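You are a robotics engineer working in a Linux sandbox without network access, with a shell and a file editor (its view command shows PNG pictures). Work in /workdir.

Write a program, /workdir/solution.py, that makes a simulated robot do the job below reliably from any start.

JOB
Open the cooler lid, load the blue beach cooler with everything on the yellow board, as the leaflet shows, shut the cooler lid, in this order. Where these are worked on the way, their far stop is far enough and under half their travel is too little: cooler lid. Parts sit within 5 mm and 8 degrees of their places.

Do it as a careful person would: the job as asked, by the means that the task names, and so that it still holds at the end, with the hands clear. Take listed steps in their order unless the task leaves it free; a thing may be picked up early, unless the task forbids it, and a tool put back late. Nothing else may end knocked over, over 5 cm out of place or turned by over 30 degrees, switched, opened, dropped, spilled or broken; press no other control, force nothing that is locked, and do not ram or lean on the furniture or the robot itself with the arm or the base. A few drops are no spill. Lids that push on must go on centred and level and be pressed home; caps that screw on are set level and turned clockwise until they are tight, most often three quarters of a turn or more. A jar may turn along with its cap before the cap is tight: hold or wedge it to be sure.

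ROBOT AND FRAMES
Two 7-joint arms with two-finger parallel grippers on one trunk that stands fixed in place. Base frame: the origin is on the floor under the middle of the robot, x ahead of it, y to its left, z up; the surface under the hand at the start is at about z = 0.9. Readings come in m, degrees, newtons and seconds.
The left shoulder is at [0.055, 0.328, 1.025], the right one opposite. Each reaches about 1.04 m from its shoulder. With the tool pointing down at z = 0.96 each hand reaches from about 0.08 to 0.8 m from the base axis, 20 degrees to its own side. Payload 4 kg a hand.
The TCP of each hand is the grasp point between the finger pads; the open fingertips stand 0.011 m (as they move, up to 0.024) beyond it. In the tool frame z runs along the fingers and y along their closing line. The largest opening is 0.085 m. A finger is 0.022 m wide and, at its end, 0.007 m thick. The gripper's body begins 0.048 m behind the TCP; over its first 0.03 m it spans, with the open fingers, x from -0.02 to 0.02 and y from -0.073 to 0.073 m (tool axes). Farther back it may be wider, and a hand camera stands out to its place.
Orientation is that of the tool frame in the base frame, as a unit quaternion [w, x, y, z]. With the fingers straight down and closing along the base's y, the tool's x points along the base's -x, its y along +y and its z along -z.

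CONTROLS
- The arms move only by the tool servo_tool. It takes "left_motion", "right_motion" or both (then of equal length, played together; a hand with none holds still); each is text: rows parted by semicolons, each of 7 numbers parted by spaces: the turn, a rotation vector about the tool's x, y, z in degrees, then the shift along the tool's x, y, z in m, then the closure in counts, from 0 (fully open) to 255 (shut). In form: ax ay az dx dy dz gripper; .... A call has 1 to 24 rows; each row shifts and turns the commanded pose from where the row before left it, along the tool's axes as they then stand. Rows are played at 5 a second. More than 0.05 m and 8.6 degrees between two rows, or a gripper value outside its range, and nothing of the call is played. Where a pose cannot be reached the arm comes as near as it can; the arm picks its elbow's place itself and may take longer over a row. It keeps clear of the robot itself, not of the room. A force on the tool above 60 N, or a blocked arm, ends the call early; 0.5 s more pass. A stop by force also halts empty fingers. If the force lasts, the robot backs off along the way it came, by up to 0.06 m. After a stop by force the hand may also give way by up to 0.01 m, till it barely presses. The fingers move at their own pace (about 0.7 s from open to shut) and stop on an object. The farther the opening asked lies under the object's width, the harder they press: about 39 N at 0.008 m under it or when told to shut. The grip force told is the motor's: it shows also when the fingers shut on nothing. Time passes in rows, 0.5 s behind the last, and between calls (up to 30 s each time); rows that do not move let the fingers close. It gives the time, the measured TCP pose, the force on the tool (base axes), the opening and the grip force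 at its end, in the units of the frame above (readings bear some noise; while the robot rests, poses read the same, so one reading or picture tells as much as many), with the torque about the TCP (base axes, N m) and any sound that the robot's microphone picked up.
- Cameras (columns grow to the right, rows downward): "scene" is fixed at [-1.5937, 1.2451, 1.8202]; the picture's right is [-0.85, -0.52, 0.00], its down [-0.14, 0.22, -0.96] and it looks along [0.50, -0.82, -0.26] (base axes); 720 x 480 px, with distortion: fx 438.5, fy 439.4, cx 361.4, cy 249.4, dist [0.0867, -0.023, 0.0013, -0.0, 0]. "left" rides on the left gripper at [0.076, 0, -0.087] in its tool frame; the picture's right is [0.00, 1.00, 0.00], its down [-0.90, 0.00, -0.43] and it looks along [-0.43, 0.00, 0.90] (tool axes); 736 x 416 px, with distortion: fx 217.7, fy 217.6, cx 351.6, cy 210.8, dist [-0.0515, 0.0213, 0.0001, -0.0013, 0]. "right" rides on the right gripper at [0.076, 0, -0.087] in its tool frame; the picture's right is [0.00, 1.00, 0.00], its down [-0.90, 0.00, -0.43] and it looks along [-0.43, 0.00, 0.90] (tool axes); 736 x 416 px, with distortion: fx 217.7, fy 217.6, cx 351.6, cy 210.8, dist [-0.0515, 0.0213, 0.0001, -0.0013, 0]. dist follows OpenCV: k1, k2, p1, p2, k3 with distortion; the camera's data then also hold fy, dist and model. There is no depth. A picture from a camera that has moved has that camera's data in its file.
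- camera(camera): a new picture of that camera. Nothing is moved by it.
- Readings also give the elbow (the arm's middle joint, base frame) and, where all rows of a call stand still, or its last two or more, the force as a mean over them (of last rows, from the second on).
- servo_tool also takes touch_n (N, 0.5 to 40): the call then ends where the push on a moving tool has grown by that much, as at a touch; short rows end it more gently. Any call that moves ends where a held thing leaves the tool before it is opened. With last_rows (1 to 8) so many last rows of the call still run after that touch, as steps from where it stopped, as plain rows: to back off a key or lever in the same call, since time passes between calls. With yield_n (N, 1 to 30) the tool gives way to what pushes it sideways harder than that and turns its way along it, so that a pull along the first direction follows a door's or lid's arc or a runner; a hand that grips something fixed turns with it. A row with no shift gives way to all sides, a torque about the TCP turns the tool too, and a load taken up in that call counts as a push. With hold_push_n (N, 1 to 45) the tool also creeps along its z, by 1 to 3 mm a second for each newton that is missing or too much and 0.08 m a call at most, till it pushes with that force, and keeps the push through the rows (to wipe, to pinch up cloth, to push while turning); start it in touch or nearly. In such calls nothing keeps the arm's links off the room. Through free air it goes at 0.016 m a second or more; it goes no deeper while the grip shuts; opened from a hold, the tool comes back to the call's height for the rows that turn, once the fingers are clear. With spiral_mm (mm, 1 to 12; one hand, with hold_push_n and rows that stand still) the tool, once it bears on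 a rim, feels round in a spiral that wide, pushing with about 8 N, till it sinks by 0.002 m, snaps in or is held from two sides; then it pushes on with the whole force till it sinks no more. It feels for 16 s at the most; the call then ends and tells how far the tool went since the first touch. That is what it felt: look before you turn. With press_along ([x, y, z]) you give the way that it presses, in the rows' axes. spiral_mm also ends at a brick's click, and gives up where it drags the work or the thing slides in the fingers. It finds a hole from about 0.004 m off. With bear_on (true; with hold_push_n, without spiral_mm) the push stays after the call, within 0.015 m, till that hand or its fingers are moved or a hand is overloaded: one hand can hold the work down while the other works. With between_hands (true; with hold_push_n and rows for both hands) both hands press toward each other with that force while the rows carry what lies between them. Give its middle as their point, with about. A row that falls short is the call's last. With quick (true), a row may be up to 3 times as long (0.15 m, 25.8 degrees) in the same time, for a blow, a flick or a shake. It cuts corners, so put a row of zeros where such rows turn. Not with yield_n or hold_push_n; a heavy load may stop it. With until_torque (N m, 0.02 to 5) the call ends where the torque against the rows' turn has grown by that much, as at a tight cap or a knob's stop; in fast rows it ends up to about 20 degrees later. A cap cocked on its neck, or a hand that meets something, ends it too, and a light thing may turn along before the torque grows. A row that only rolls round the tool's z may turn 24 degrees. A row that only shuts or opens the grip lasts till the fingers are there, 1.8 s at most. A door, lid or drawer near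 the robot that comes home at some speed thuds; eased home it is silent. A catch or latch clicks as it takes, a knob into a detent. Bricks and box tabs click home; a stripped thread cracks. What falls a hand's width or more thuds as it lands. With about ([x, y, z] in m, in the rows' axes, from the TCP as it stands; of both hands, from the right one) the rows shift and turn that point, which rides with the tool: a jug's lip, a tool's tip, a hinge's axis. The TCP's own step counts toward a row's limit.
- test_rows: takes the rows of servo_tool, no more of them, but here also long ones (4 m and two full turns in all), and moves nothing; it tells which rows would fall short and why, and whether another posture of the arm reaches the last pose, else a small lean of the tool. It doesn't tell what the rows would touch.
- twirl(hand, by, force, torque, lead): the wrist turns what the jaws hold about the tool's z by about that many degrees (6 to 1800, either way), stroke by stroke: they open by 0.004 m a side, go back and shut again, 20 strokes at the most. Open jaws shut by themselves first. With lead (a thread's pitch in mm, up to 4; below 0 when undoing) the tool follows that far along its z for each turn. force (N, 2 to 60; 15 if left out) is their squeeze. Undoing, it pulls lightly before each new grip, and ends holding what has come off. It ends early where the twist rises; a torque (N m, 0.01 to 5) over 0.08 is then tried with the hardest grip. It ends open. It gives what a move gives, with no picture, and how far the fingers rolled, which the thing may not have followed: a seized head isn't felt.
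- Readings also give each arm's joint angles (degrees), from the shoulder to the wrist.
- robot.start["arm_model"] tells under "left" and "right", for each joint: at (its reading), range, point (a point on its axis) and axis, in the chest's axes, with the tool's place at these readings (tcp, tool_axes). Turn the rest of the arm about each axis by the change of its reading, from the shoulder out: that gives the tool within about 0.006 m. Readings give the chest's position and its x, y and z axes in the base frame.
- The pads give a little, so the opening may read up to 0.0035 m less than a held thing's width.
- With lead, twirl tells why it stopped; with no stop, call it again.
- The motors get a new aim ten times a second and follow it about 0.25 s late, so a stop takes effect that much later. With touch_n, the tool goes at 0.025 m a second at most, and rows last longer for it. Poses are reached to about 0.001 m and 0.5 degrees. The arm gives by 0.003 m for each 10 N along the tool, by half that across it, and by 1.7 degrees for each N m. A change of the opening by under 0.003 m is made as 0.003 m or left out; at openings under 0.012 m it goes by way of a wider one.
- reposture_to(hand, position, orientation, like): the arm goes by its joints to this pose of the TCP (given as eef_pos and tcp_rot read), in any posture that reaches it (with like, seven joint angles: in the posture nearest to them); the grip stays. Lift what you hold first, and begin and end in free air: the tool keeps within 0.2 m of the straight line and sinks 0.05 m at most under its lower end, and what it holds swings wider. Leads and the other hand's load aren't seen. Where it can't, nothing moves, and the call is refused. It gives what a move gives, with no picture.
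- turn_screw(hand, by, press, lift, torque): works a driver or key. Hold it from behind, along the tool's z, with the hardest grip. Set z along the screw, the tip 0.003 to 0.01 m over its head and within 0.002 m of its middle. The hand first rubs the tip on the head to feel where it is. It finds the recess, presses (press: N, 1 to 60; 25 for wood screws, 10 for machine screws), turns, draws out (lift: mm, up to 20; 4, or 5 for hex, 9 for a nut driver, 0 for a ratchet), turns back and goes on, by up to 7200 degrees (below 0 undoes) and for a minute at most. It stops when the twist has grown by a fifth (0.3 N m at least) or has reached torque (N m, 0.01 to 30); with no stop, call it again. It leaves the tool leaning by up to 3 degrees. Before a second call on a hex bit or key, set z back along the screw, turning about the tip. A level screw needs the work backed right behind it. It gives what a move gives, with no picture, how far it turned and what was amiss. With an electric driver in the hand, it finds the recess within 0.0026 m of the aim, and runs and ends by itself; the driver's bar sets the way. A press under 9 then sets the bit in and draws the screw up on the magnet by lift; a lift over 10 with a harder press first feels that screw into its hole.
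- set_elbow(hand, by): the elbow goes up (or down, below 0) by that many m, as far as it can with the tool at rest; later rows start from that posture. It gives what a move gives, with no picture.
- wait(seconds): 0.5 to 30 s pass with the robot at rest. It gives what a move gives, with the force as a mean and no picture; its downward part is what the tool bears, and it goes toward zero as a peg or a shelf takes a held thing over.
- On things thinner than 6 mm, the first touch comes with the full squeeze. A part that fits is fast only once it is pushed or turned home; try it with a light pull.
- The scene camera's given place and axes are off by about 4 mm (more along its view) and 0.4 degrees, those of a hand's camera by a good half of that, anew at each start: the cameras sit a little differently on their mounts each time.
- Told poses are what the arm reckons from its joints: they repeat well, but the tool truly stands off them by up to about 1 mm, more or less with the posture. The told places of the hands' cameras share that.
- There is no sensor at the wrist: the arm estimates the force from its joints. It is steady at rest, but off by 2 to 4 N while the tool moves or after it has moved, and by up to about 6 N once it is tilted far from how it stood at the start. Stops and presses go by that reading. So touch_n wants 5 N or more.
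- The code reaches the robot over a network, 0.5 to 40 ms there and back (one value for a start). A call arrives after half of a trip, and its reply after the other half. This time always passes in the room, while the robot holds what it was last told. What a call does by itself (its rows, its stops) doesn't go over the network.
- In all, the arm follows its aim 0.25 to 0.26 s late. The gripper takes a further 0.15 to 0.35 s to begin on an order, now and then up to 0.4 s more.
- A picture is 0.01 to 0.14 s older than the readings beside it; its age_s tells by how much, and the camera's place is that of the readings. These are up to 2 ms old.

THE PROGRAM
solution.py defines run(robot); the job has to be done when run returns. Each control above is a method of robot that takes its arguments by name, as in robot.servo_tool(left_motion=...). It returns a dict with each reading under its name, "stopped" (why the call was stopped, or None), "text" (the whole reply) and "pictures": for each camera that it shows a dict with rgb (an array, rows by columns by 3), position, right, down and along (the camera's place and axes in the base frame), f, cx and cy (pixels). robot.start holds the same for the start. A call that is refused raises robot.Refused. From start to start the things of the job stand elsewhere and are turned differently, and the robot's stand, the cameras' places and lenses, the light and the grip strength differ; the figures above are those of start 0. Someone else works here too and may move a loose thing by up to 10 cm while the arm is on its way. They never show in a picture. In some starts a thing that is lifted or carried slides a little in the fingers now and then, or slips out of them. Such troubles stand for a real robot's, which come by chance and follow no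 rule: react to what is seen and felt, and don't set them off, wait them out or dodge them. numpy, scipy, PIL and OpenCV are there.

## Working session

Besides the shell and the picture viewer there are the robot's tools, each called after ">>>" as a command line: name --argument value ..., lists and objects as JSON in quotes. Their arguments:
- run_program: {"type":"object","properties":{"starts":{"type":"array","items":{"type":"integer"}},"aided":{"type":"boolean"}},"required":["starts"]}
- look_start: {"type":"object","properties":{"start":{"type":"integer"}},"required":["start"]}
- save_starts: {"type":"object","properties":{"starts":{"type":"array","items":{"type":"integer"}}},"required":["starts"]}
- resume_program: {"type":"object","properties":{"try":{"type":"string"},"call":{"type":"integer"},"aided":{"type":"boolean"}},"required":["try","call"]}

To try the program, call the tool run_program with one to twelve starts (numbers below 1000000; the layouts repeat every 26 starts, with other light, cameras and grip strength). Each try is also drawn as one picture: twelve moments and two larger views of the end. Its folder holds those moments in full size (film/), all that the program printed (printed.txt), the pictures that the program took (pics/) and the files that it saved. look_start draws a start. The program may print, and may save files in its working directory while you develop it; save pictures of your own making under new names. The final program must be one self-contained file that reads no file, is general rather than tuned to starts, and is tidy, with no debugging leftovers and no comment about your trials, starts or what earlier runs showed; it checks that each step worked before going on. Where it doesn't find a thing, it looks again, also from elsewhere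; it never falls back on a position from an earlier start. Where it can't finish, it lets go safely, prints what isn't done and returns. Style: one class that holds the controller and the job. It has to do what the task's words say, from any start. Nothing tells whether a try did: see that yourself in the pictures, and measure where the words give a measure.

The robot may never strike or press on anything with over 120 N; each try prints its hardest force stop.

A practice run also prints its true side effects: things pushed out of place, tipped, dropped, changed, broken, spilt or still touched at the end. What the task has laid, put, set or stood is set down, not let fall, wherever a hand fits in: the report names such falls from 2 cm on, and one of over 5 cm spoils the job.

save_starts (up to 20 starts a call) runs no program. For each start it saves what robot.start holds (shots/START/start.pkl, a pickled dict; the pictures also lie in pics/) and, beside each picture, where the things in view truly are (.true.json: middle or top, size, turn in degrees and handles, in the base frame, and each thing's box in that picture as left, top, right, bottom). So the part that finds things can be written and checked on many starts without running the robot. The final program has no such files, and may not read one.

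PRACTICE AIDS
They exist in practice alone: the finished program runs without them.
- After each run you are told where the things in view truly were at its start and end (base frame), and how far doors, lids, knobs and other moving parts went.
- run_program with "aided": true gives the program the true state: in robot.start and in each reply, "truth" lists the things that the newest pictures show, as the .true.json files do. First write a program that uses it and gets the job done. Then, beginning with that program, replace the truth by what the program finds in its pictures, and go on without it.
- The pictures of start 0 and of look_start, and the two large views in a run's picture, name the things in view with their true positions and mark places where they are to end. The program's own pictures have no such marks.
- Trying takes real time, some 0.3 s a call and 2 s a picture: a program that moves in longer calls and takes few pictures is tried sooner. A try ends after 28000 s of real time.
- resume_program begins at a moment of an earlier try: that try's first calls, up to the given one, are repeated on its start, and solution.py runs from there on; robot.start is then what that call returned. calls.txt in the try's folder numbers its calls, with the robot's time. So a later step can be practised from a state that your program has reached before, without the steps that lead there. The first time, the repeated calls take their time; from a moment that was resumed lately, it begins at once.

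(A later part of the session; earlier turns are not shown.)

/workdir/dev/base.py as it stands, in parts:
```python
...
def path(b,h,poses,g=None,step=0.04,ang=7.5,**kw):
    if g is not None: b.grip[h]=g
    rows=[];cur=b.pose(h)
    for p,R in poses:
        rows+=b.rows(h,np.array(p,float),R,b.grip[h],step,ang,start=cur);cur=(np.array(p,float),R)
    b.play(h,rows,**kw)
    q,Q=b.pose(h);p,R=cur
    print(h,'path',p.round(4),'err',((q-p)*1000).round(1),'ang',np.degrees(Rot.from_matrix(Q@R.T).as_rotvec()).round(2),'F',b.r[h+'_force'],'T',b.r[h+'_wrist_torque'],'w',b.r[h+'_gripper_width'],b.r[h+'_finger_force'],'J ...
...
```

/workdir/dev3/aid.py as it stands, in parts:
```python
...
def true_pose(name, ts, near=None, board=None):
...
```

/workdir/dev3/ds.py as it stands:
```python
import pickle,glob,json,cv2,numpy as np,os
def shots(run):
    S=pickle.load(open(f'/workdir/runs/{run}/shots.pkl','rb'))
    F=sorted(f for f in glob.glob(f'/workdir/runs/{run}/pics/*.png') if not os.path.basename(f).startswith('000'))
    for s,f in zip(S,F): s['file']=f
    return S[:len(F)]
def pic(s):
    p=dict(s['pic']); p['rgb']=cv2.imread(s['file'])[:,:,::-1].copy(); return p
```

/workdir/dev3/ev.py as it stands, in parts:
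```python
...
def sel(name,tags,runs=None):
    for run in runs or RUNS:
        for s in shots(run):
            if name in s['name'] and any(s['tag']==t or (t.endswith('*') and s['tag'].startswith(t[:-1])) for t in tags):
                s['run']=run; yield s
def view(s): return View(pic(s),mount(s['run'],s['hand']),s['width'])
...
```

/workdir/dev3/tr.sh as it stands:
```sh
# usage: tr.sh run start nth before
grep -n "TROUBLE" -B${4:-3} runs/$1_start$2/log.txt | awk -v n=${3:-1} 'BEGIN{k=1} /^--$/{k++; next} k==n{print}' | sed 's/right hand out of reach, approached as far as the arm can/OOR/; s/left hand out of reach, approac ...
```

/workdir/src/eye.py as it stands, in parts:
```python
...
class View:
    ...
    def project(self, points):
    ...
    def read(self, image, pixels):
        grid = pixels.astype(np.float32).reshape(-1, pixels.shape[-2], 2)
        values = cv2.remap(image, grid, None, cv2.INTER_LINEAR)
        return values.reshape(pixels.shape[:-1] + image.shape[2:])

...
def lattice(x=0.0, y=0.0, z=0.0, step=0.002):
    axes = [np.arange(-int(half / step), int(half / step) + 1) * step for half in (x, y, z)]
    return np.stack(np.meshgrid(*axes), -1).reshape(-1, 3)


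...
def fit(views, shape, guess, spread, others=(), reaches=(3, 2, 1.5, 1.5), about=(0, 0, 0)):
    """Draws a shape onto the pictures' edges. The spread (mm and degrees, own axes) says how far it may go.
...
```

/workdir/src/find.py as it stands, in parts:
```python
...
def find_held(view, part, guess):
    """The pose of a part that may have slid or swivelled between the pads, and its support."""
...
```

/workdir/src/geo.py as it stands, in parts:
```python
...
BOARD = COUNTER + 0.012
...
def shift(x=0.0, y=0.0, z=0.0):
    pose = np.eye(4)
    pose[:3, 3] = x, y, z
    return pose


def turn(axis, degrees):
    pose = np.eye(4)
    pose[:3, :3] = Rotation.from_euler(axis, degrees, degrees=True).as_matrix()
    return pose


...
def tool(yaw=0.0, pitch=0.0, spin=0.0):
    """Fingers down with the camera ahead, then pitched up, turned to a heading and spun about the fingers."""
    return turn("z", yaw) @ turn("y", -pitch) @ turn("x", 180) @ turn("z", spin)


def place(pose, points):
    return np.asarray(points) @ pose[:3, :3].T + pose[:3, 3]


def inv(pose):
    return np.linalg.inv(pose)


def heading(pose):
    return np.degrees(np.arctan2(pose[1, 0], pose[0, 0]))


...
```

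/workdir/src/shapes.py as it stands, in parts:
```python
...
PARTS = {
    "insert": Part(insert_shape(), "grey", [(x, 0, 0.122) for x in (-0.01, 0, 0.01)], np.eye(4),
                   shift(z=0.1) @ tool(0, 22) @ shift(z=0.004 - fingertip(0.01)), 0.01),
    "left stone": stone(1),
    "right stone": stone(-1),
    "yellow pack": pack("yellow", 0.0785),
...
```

View /workdir/v/a.png

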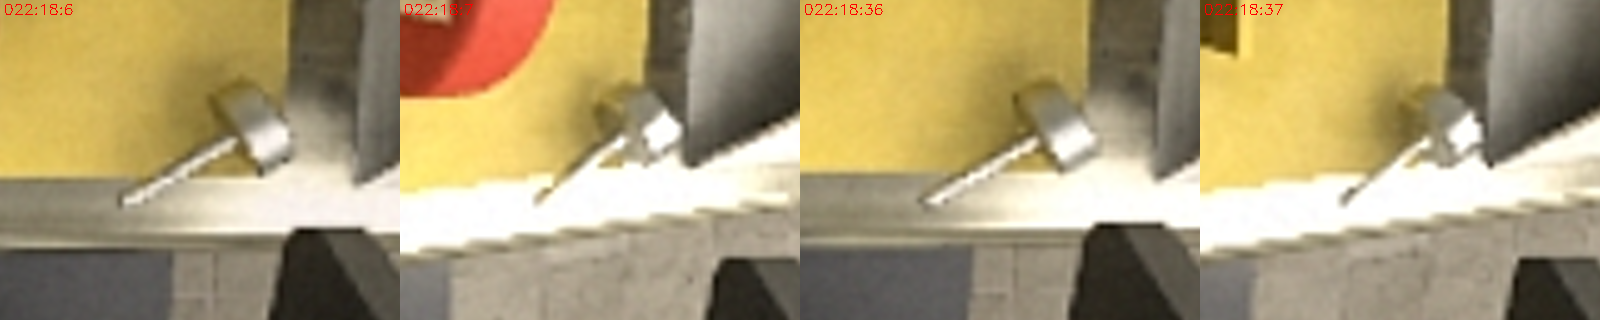

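```bash
cd /workdir && cat > dev3/w2.py <<'E'
exec(open('/workdir/dev3/ev.py').read())
runs=sorted({os.path.basename(d) for d in glob.glob('/workdir/runs/02[12]_start*') if os.path.exists(d+'/shots.pkl')},key=lambda r:int(r.split('start')[1]))
for run in runs:
    out=[]
    for name in ('marker','thermometer'):
        H=[]
        for s in sel(name,['locate_pin*','see_pin*'],[run]):
            v=view(s); 
            try: p=true_pose(name,s['truth'])
            except Exception: p=None
            if p is None: continue
            px=v.project(place(p,PARTS[name].spots)); H.append(v.read(v.hsv,px[None])[0][v.read(v.free,px[None])[0]>0.9])
        if H:
            H=np.concatenate(H); h=(H[:,0]+60)%360-60
            out.append(f"{name[:4]} h{np.percentile(h,[10,50,90]).round()} s{np.percentile(H[:,1],[10,50,90]).round(2)}")
    B=[]
    for s in sel('',['locate_pin*','see_pin*'],[run]):
        v=view(s); px=v.project(place(s['board'],lattice(0.09,0.44,0,0.01)+[0,0,BOARD])); ok=v.read(v.free,px[None])[0]>0.9
        if s['loaded']: B.append(v.read(v.hsv,px[None])[0][ok])
    B=np.concatenate(B); out.append(f"board h{np.percentile(B[:,0],[2,50,98]).round()} s{np.percentile(B[:,1],[2,10,50]).round(2)}")
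    print(run[4:],*out)
E
python3 dev3/w2.py; grep -n "def true_pose" -A32 dev3/aid.py
```

```text
start0 mark h[23. 25. 28.] s[0.38 0.69 0.81] ther h[29. 40. 44.] s[0.05 0.18 0.44] board h[42. 46. 52.] s[0.45 0.52 0.63]
start1 mark h[22. 25. 27.] s[0.43 0.64 0.8 ] ther h[38. 41. 44.] s[0.15 0.36 0.47] board h[42. 46. 47.] s[0.52 0.58 0.64]
start2 mark h[22. 23. 27.] s[0.34 0.66 0.8 ] ther h[34. 41. 44.] s[0.1  0.28 0.54] board h[42. 45. 49.] s[0.55 0.59 0.66]
start16 mark h[20. 23. 24.] s[0.41 0.63 0.75] ther h[33. 42. 46.] s[0.03 0.31 0.52] board h[42. 46. 47.] s[0.56 0.59 0.63]
start17 mark h[21. 24. 26.] s[0.39 0.67 0.8 ] ther h[35. 41. 46.] s[0.04 0.19 0.5 ] board h[42. 46. 48.] s[0.53 0.57 0.63]
start18 ther h[45. 52. 66.] s[0.09 0.17 0.32] board h[44. 50. 52.] s[0.41 0.49 0.55]
start19 mark h[24. 25. 29.] s[0.46 0.68 0.84] ther h[ 44.  49. 110.] s[0.05 0.29 0.44] board h[42. 48. 51.] s[0.57 0.6  0.64]
start20 mark h[23. 24. 29.] s[0.38 0.67 0.84] ther h[36. 42. 44.] s[0.11 0.3  0.53] board h[42. 46. 47.] s[0.59 0.62 0.66]
start21 mark h[26. 27. 31.] s[0.42 0.63 0.8 ] ther h[39. 44. 49.] s[0.09 0.34 0.52] board h[43. 47. 50.] s[0.55 0.58 0.62]
8:def true_pose(name, ts, near=None, board=None):
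9-    c = [t for t in ts if t["name"] == NAMES.get(name, name.replace(" pack", " tortilla pack"))]
10-    if "cooler" in name and not c:
11-        c = [dict(centre=[t["pivot"][0] - 0.107, t["pivot"][1], 0], yaw=-90) for t in ts if t["name"] == "cooler lid"]
12-    if not c: return None
13-    if "stone" in name:
14-        if near is not None: c.sort(key=lambda t: np.linalg.norm(np.array(t["centre"]) - near[:3, 3]))
15-        else:
16-            c = [t for t in c if t["centre"][2] < 0.975 and abs(t["centre"][2] - 0.965) < 0.003]
17-            if len(c) < 2: return None
18-            c.sort(key=lambda t: t["centre"][1] * (-1 if "left" in name else 1))
19-    t = c[0]; x, y, z = t["centre"]
20-    if name in PINS:
21-        P = shift(x, y, z) @ turn("z", t["yaw"] + 90) @ turn("y", -t["tilt"])
22-        if t["tilt"] > 45 and near is not None:
23-            Q = shift(x, y, z) @ turn("z", t["yaw"] - 90) @ turn("y", -t["tilt"])
24-            if Q[:3, 2] @ near[:3, 2] > P[:3, 2] @ near[:3, 2]: P = Q
25-        if t["tilt"] > 45: P = P @ turn("z", 180)
26-        return P @ shift(z=PINS[name]["stem"] - t["size"][2] / 2)
27-    z = 0 if "cooler" in name or name == "board" else t["foot_top_z"][0]
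28-    h = heading(near) if near is not None else 0
29-    return shift(x, y, z) @ turn("z", h + wrap(t["yaw"] + 90 - h, 180))
30-class Aided(CoolerJob):
31-    def __init__(s, robot):
32-        super().__init__(robot); s.log = open("log.txt", "w"); s.shots = []; s.last = things(robot.start); s.memo = {}
33-    def note(s, what, hand, pose):
34-        r = s.state; e = (s.tcp(hand)[:3, 3] - pose[:3, 3]) * 1000
35-        extra = [l[:160] for l in r["text"].split("\n") if "heard" in l or "reach" in l]
36-        print(f"{r['time_s']:6.1f} {what} {hand[0]}", pose[:3, 3].round(3), "e", e.round(1), "F", r[hand + "_force"], "w", r[hand + "_gripper_width"], r[hand + "_finger_force"],
37-              "J", np.round(r[hand + "_joint angles"]).astype(int), (r["stopped"] or "")[:110], *extra, file=s.log, flush=True)
38-    def debug(s, *a):
39-        print("   ##", *a, file=s.log, flush=True)
40-        if "MOVED" in str(a[0]): print(round(s.state["time_s"]), *a)Traceback (most recent call last):
  File "/workdir/dev3/w2.py", line 20, in <module>
    B=np.concatenate(B); out.append(f"board h{np.percentile(B[:,0],[2,50,98]).round()} s{np.percentile(B[:,1],[2,10,50]).round(2)}")
ValueError: need at least one array to concatenate
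```

```bash
cd /workdir && sed -i 's/    B=np.concatenate(B); out/    B=np.concatenate(B or [np.zeros((1,3))]); out/; s/^for run in runs:/for run in runs[9:]:/' dev3/w2.py && python3 dev3/w2.py
```

```text
start22 ther h[32. 40. 92.] s[0.01 0.13 0.49] board h[0. 0. 0.] s[0. 0. 0.]
start23 mark h[22. 24. 27.] s[0.31 0.57 0.77] ther h[33. 44. 50.] s[0.03 0.27 0.5 ] board h[43. 47. 49.] s[0.54 0.57 0.61]
start24 mark h[22. 25. 31.] s[0.31 0.59 0.74] ther h[43. 46. 55.] s[0.08 0.31 0.48] board h[42. 46. 47.] s[0.6  0.63 0.67]
start25 mark h[48. 49. 56.] s[0.11 0.55 0.59] ther h[28. 39. 41.] s[0.07 0.29 0.42] board h[43. 49. 51.] s[0.52 0.55 0.59]
```

```bash
cd /workdir && cat runs/022_start17/printed.txt; grep -n "held marker\|held thermometer" -A1 runs/02[12]_start*/log.txt | grep -v "^--" | sed 's/runs\///; s/\/log.txt//' | cut -c1-150; grep -n "held marker" -A40 runs/022_start17/log.txt | cut -c1-200 | head -36
```

```text
insert: the insert is no longer where it was
   at 86 shot 9 load_insert>pick>see_standing>see_standing
471 SLOW lower marker 39
The cooler is loaded and shut.
561
021_start0:268: 368.1      held thermometer [0.659, -0.256, 1.123] 34.0 0 err [ 0.8 -0.7  0.1] 1
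021_start0-269- 368.1      slide [ 0.2 -0.1 -2.7 -0.   0.9 -0. ]
021_start0:314: 443.7      held marker [0.564, -0.254, 1.132] 91.0 0 err [-0.7 -1.   0.9] 4
021_start0-315- 443.7      slide [-1.1 -0.1  0.5 -0.   4.2 -0. ]
021_start1:236: 309.4      held thermometer [0.655, -0.206, 1.126] 69.0 1 err [ 0.3  0.6 -3.2] 0
021_start1-237- 309.4      slide [ 1.1 -0.2 -0.  -0.1  0.2 -0. ]
021_start1:282: 385.2      held marker [0.557, -0.207, 1.132] 89.0 0 err [-0.3  0.7 -1.9] 2
021_start1-283- 385.2      slide [ 0.5 -0.   0.  -0.   2.  -0. ]
021_start16:236: 323.5      held thermometer [0.677, -0.204, 1.124] 101.0 1 err [ 1.7  0.4 -1.2] 0
021_start16-237- 323.5      slide [ 1.1  0.  -0.5  0.   0.7  0. ]
021_start16:284: 404.9      held marker [0.581, -0.202, 1.132] 90.0 0 err [-1.6  0.9  0.2] 4
021_start16-285- 404.9      slide [-1.3 -0.1  0.3 -0.   3.6 -0. ]
021_start2:240: 352.6      held thermometer [0.671, -0.099, 1.126] 110.0 0 err [ 1.8 -1.1 -0.5] 0
021_start2-241- 352.6      slide [ 1.5 -0.1 -1.1  0.1 -0.1 -0. ]
021_start2:323: 495.2      held marker [0.575, -0.101, 1.131] 89.0 0 err [-0.7  0.1  0. ] 3
021_start2-324- 495.2      slide [-0.4 -0.  -0.   0.1  2.9 -0. ]
022_start17:254: 384.7      held thermometer [0.657, -0.103, 1.125] 169.0 1 err [ 0.5 -0.8 -1. ] -1
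022_start17-255- 384.7      slide [ 0.8 -0.1  1.1 -0.2  0.3 -0. ]
022_start17:301: 469.3      held marker [0.656, -0.104, 1.132] 89.0 0 err [-2.  -0.8  0.4] 3
022_start17-302- 469.3      slide [-1.9 -0.2  1.8 -0.2  3.1 -0. ]
022_start19:236: 316.9      held thermometer [0.655, -0.207, 1.123] 123.0 3 err [ 0.5 -0.3 -0.4] -2
022_start19-237- 316.9      slide [ 2.4 -0.1 -2.3 -0.1 -1.5  0. ]
022_start19:304: 434.4      held marker [0.653, -0.207, 1.131] 89.0 0 err [ 0.3 -0.1  0.2] 3
022_start19-305- 434.4      slide [-0.3 -0.2  1.  -0.1 -3.6 -0. ]
022_start20:239: 345.4      held thermometer [0.788, -0.257, 1.122] 126.0 10 err [0.4 0.7 0.8] 0
022_start20-240- 345.4      slide [13.7 -0.1 -2.2 -0.1 -9.9 -0. ]
022_start20:286: 435.1      held marker [0.771, -0.257, 1.133] 91.0 0 err [ 0.5  0.2 -0.6] 2
022_start20-287- 435.1      slide [ 1.1 -0.1  0.2 -0.1  1.4  0. ]
022_start21:236: 314.2      held thermometer [0.701, -0.203, 1.127] 99.0 1 err [ 0.3  0.1 -1.1] -1
022_start21-237- 314.2      slide [ 1.  -0.1  0.5 -0.1  0.2 -0. ]
022_start23:253: 370.0      held thermometer [0.712, -0.105, 1.126] 109.0 1 err [ 0.4 -0.4 -0.1] 0
022_start23-254- 370.0      slide [ 0.6 -0.1  0.9 -0.1  0.6 -0. ]
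022_start23:306: 471.0      held marker [0.711, -0.105, 1.134] 89.0 0 err [ 0.2 -0.5 -0.4] 1
022_start23-307- 471.0      slide [ 0.4 -0.2  1.4 -0.2  1.2 -0. ]
022_start24:236: 321.7      held thermometer [0.664, -0.21, 1.126] 75.0 0 err [ 0.8  0.2 -1.7] 0
022_start24-237- 321.7      slide [ 1.3 -0.1 -0.2 -0.1  0.4 -0. ]
022_start24:304: 426.9      held marker [0.665, -0.209, 1.131] 89.0 0 err [ 2.2  0.3 -1.5] 2
022_start24-305- 426.9      slide [ 2.4 -0.2 -0.6 -0.1  2.  -0. ]
022_start25:242: 352.5      held thermometer [0.653, -0.054, 1.126] 57.0 0 err [-0.3  1.3 -2.8] 1
022_start25-243- 352.5      slide [ 1.2 -0.  -0.1 -0.   0.5 -0. ]
301: 469.3      held marker [0.656, -0.104, 1.132] 89.0 0 err [-2.  -0.8  0.4] 3
302- 469.3      slide [-1.9 -0.2  1.8 -0.2  3.1 -0. ]
303- 470.6 move load_pin r [ 0.546 -0.102  1.144] e [-0.9  0.7 -0.4] F [0.7, -0.9, 0.0] w 0.03 J [ 58  14  32  80   6  63 150] 
304- 471.7 move lower r [ 0.546 -0.102  1.092] e [ 0.5 -0.4  0.3] F [-0.1, -0.6, 0.2] w 0.03 J [ 57  15  31  88   6  54 148] 
305- 473.3 feel lower r [ 0.546 -0.102  1.072] e [-0.1 -0.6 11.5] F [1.0, 0.2, 0.5] w 0.03 J [ 56  16  31  89   6  54 148] stopped in row 6 (right hand): the force on the tool changed by as much as wa
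306- 474.5 feel lower r [ 0.546 -0.102  1.072] e [-0.6 -0.9 11. ] F [-0.5, 0.0, 1.4] w 0.03 J [ 56  16  31  89   6  54 148] stopped in row 3 (right hand): the force on the tool changed by as much as w
307- 475.2 move lower r [ 0.546 -0.102  1.092] e [ 0.5  0.2 -0.4] F [-0.3, -1.3, -0.8] w 0.03 J [ 57  15  31  89   7  54 148] 
308- 475.9 move lower r [ 0.546 -0.1    1.092] e [-0.1  0.1 -0.8] F [0.4, -0.2, -0.2] w 0.03 J [ 57  16  30  88   6  55 148] 
309- 477.6 feel lower r [ 0.546 -0.1    1.072] e [-0.1  0.  12. ] F [1.5, 1.2, 0.0] w 0.03 J [ 56  16  30  89   7  53 147] stopped in row 6 (right hand): the force on the tool changed by as much as wa
310- 478.7 feel lower r [ 0.546 -0.1    1.072] e [-0.4  0.2 12. ] F [0.3, 0.6, 0.1] w 0.03 J [ 56  16  30  89   7  53 147] stopped in row 3 (right hand): the force on the tool changed by as much as wa
311- 479.5 move lower r [ 0.546 -0.1    1.092] e [ 0.4 -0.1 -0.3] F [-0.5, 0.1, -1.1] w 0.03 J [ 56  16  30  88   7  55 147] 
312- 480.2 move lower r [ 0.546 -0.105  1.092] e [ 0.  -0.3 -0.4] F [0.6, 1.3, -0.5] w 0.03 J [ 56  15  30  89   6  54 148] 
313- 481.9 feel lower r [ 0.546 -0.105  1.072] e [-0.9  0.3 10.6] F [-1.3, -0.5, 0.3] w 0.03 J [ 55  15  29  90   7  53 148] stopped in row 6 (right hand): the force on the tool changed by as much as 
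314- 483.0 feel lower r [ 0.546 -0.105  1.072] e [-0.6  0.2 10.6] F [-1.8, -0.4, 1.1] w 0.03 J [ 55  15  29  90   6  53 148] stopped in row 3 (right hand): the force on the tool changed by as much as 
315- 483.8 move lower r [ 0.546 -0.105  1.092] e [ 0.8 -0.5  0. ] F [0.0, -1.9, -0.3] w 0.03 J [ 55  15  29  88   7  55 148] 
316- 484.5 move lower r [ 0.548 -0.102  1.092] e [-0.4  0.4 -0.1] F [0.1, -0.1, 0.9] w 0.03 J [ 56  15  29  88   8  54 147] 
317- 486.2 feel lower r [ 0.548 -0.102  1.072] e [-0.6 -0.1 11.8] F [0.5, -0.6, 0.9] w 0.03 J [ 55  16  28  89   7  53 147] stopped in row 6 (right hand): the force on the tool changed by as much as w
318- 487.3 feel lower r [ 0.548 -0.102  1.072] e [ 0.3  0.8 12.2] F [-0.6, -1.1, 0.3] w 0.03 J [ 54  16  28  89   7  54 147] stopped in row 3 (right hand): the force on the tool changed by as much as 
319- 488.1 move lower r [ 0.548 -0.102  1.092] e [-0.3 -1.2 -0.7] F [0.2, 1.0, -1.4] w 0.03 J [ 54  16  28  88   7  55 148] 
320- 488.8 move lower r [ 0.543 -0.102  1.092] e [-0.1  0.4 -0.1] F [0.7, -0.2, 0.3] w 0.03 J [ 55  15  28  89   8  54 147] 
321- 490.7 feel lower r [ 0.543 -0.102  1.072] e [-0.4 -0.9  8.6] F [-0.2, 0.1, 0.0] w 0.03 J [ 55  15  28  90   8  53 146] stopped in row 7 (right hand): the force on the tool changed by as much as w
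322- 491.8 feel lower r [ 0.543 -0.102  1.072] e [-0.1 -1.   8.7] F [-0.7, -1.7, 1.1] w 0.03 J [ 54  15  27  90   8  53 146] stopped in row 3 (right hand): the force on the tool changed by as much as 
323- 492.6 move lower r [ 0.543 -0.102  1.092] e [-0.1  1.6 -0.9] F [0.5, -1.4, -0.7] w 0.03 J [ 55  15  27  89   8  54 146] 
324- 493.3 move lower r [ 0.546 -0.097  1.092] e [ 0.3 -0.6  0.7] F [-1.2, -1.8, -0.3] w 0.03 J [ 54  15  27  87   8  55 147] 
325- 494.9 feel lower r [ 0.546 -0.097  1.072] e [-0.1 -1.1 12.1] F [-0.8, 0.4, 1.3] w 0.03 J [ 54  15  26  89   7  53 147] stopped in row 6 (right hand): the force on the tool changed by as much as w
326- 496.1 feel lower r [ 0.546 -0.097  1.072] e [-0.1  0.5 11.9] F [-0.3, -0.1, 1.6] w 0.03 J [ 54  16  26  88   8  54 146] stopped in row 3 (right hand): the force on the tool changed by as much as 
327- 496.9 move lower r [ 0.546 -0.097  1.092] e [-0.5 -0.7  0.4] F [-0.6, -1.0, -0.5] w 0.03 J [ 54  15  26  88   8  55 146] 
328- 497.6 move lower r [ 0.546 -0.107  1.092] e [ 0.3 -0.3 -1.2] F [-0.4, 0.2, -1.7] w 0.03 J [ 53  14  26  89   8  53 147] 
329- 499.1 feel lower r [ 0.546 -0.107  1.072] e [ 0.3 -0.1 11.8] F [-0.4, -1.1, 1.1] w 0.03 J [ 53  15  26  90   8  52 147] stopped in row 5 (right hand): the force on the tool changed by as much as 
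330- 500.2 feel lower r [ 0.546 -0.107  1.072] e [ 0.2 -0.4 11.9] F [-0.4, -1.4, 1.0] w 0.03 J [ 52  15  26  90   8  53 147] stopped in row 3 (right hand): the force on the tool changed by as much as 
331- 500.9 move lower r [ 0.546 -0.107  1.092] e [0.5 0.4 0.1] F [-0.4, -0.2, -0.8] w 0.03 J [ 53  15  26  88   8  55 146] 
332- 501.9 move lower r [ 0.551 -0.102  1.092] e [-0.6  0.1  0. ] F [-1.0, -0.8, -0.9] w 0.03 J [ 52  16  25  87   8  55 147] 
333- 503.5 feel lower r [ 0.551 -0.102  1.072] e [ 0.2 -0.2 11.9] F [0.1, 0.0, 0.6] w 0.03 J [ 52  16  25  88   8  54 147] stopped in row 5 (right hand): the force on the tool changed by as much as wa
334- 504.6 feel lower r [ 0.551 -0.102  1.072] e [ 0.  -0.4 11.9] F [1.0, 1.0, 0.5] w 0.03 J [ 52  16  25  88   8  54 147] stopped in row 3 (right hand): the force on the tool changed by as much as wa
335- 505.4 move lower r [ 0.551 -0.102  1.092] e [0.  0.5 0. ] F [1.2, -0.8, -1.9] w 0.03 J [ 52  16  25  87   8  55 146] 
336- 506.1 move lower r [ 0.541 -0.102  1.092] e [-0.3 -0.3 -0.3] F [0.5, 0.1, 0.5] w 0.03 J [ 53  14  24  89   9  55 146] 
```

```bash
cd /workdir && cat > dev3/w3.py <<'E'
exec(open('/workdir/dev3/ev.py').read())
runs=sorted({os.path.basename(d) for d in glob.glob('/workdir/runs/02[12]_start*') if os.path.exists(d+'/shots.pkl')},key=lambda r:int(r.split('start')[1]))
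name=sys.argv[1]; part=PARTS[name]
for s in sel(name,['aim*'],runs):
    v=view(s); t=[t for t in s['truth'] if name in t['name']][0]
    if t['tilt']>2: continue
    T=v.tool@inv(part.hold); c=place(T,[0,0,t['size'][2]/2-0.044]); T=shift(*(t['centre']-c))@T
    T=shift(*t['centre'])@turn('z',heading(T))@shift(z=0.044-t['size'][2]/2)
    out=[]
    for dx,dz,sw in ((0,0,0),(3,0,0),(-3,0,0),(0,4,0),(0,0,5),(0,0,-5)):
        g=shift(dx/1e3,0,dz/1e3)@v.tool@turn('y',sw)@inv(v.tool)@T
        p,su=find_held(v,part,g); p0,s0=fit([v],part.shape,g,(0.15,0.3,0.15,0.1,0.15,0.1),reaches=(1.5,1.5))
        e=lambda p:((place(p,[0,0,-0.044])-place(T,[0,0,-0.044]))*1000)
        out.append(f"{su:.2f}/{s0:.2f} {e(p)[0]:4.1f}/{e(p0)[0]:4.1f}")
    print(s['run'][9:],' | '.join(out))
E
python3 dev3/w3.py marker; python3 dev3/w3.py thermometer
```

```text
0 0.88/0.38 -2.9/-0.0 | 0.87/0.68 -3.3/ 3.0 | 0.87/0.43 -3.1/-3.0 | 0.87/0.30 -3.6/-0.0 | 0.87/0.39 -1.9/-6.5 | 0.88/0.47 -2.7/ 6.3
1 0.85/0.27 -2.9/ 0.0 | 0.85/0.27 -2.7/ 3.0 | 0.86/0.65 -2.3/-3.0 | 0.86/0.30 -3.1/ 0.0 | 0.86/0.70 -3.1/-6.3 | 0.87/0.26 -2.3/ 6.1
2 0.85/0.43 -0.8/ 0.0 | 0.85/0.71 -0.6/ 3.0 | 0.83/0.32 -1.7/-3.0 | 0.85/0.31 -1.8/-0.0 | 0.84/0.32 -0.5/-6.5 | 0.84/0.44 -1.8/ 6.4
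16 0.86/0.52 -3.5/ 0.0 | 0.84/0.63 -2.2/ 3.0 | 0.83/0.30 -2.9/-3.0 | 0.84/0.29 -3.2/ 0.0 | 0.84/0.31 -2.7/-6.4 | 0.83/0.45 -2.1/ 6.3
17 0.86/0.73 -4.4/-0.1 | 0.86/0.44 -4.2/ 3.0 | 0.86/0.57 -5.4/-3.0 | 0.87/0.50 -5.1/-0.0 | 0.87/0.54 -5.5/-6.3 | 0.87/0.50 -4.7/ 6.1
19 0.86/0.64  1.0/-0.0 | 0.86/0.40 -4.8/ 3.0 | 0.88/0.63  1.7/-3.0 | 0.88/0.52  0.9/-0.0 | 0.87/0.41  1.6/-6.3 | 0.87/0.46  1.6/ 6.2
20 0.91/0.86 -0.2/ 0.0 | 0.91/0.34  0.7/ 3.0 | 0.88/0.46 -0.4/-3.0 | 0.90/0.49 -0.4/ 0.0 | 0.90/0.42  0.3/-6.3 | 0.89/0.43 -0.3/ 6.2
23 0.87/0.86 -0.6/ 0.0 | 0.89/0.33  0.6/ 3.0 | 0.88/0.37 -0.8/-3.0 | 0.87/0.47 -0.7/ 0.0 | 0.88/0.40 -0.2/-6.3 | 0.88/0.42 -0.5/ 6.2
24 0.80/0.68  0.6/ 0.0 | 0.83/0.54  2.5/ 3.0 | 0.84/0.38  1.9/-3.0 | 0.85/0.45  2.0/ 0.0 | 0.84/0.41  2.0/-6.4 | 0.82/0.43  2.1/ 6.2
0 0.85/0.45  1.8/ 0.0 | 0.84/0.76  2.7/ 2.9 | 0.84/0.27  0.7/-3.0 | 0.84/0.28  1.1/ 0.0 | 0.85/0.36  1.2/-6.3 | 0.86/0.56  2.2/ 6.3
1 0.82/0.24  0.5/ 0.0 | 0.84/0.24  0.1/ 3.0 | 0.82/0.46 -0.2/-3.0 | 0.81/0.22 -0.9/ 0.0 | 0.82/0.34  0.5/-5.8 | 0.83/0.19  0.8/ 5.8
2 0.79/0.28  1.5/ 0.0 | 0.81/0.67  2.7/ 3.0 | 0.74/0.19 -0.1/-3.0 | 0.76/0.17  0.6/-0.0 | 0.75/0.30 -0.1/-6.2 | 0.82/0.42  2.7/ 6.1
16 0.84/0.59  0.1/ 0.0 | 0.86/0.56  2.4/ 3.0 | 0.86/0.23  1.9/-3.0 | 0.83/0.32 -0.4/ 0.0 | 0.85/0.32  0.3/-6.0 | 0.85/0.56  1.2/ 6.0
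17 0.89/0.88 -0.0/-0.1 | 0.88/0.30  0.4/ 3.0 | 0.88/0.50  0.2/-3.0 | 0.88/0.31  0.5/-0.0 | 0.90/0.54 -0.3/-5.9 | 0.90/0.44 -0.1/ 5.9
21 0.85/0.33 -0.6/-0.0 | 0.85/0.21  0.3/ 3.0 | 0.85/0.52 -1.0/-3.0 | 0.83/0.20  0.3/ 0.0 | 0.85/0.42  0.2/-6.0 | 0.84/0.16  0.2/ 5.9
23 0.87/0.82  1.3/ 0.0 | 0.88/0.29  2.4/ 3.0 | 0.86/0.39  0.0/-3.0 | 0.87/0.29  0.7/ 0.0 | 0.86/0.41  1.3/-5.9 | 0.87/0.50  0.6/ 5.9
24 0.85/0.73  2.0/ 0.0 | 0.85/0.26  1.4/ 3.0 | 0.83/0.51  1.0/-3.0 | 0.85/0.29  1.5/ 0.0 | 0.84/0.44  2.2/-5.9 | 0.84/0.45  1.5/ 5.8
25 0.88/0.08 -0.6/ 0.0 | 0.88/0.13  0.5/ 3.0 | 0.88/0.21 -0.6/-3.0 | 0.88/0.10 -0.3/-0.0 | 0.88/0.17  0.4/-5.8 | 0.88/0.09 -0.1/ 5.7
```

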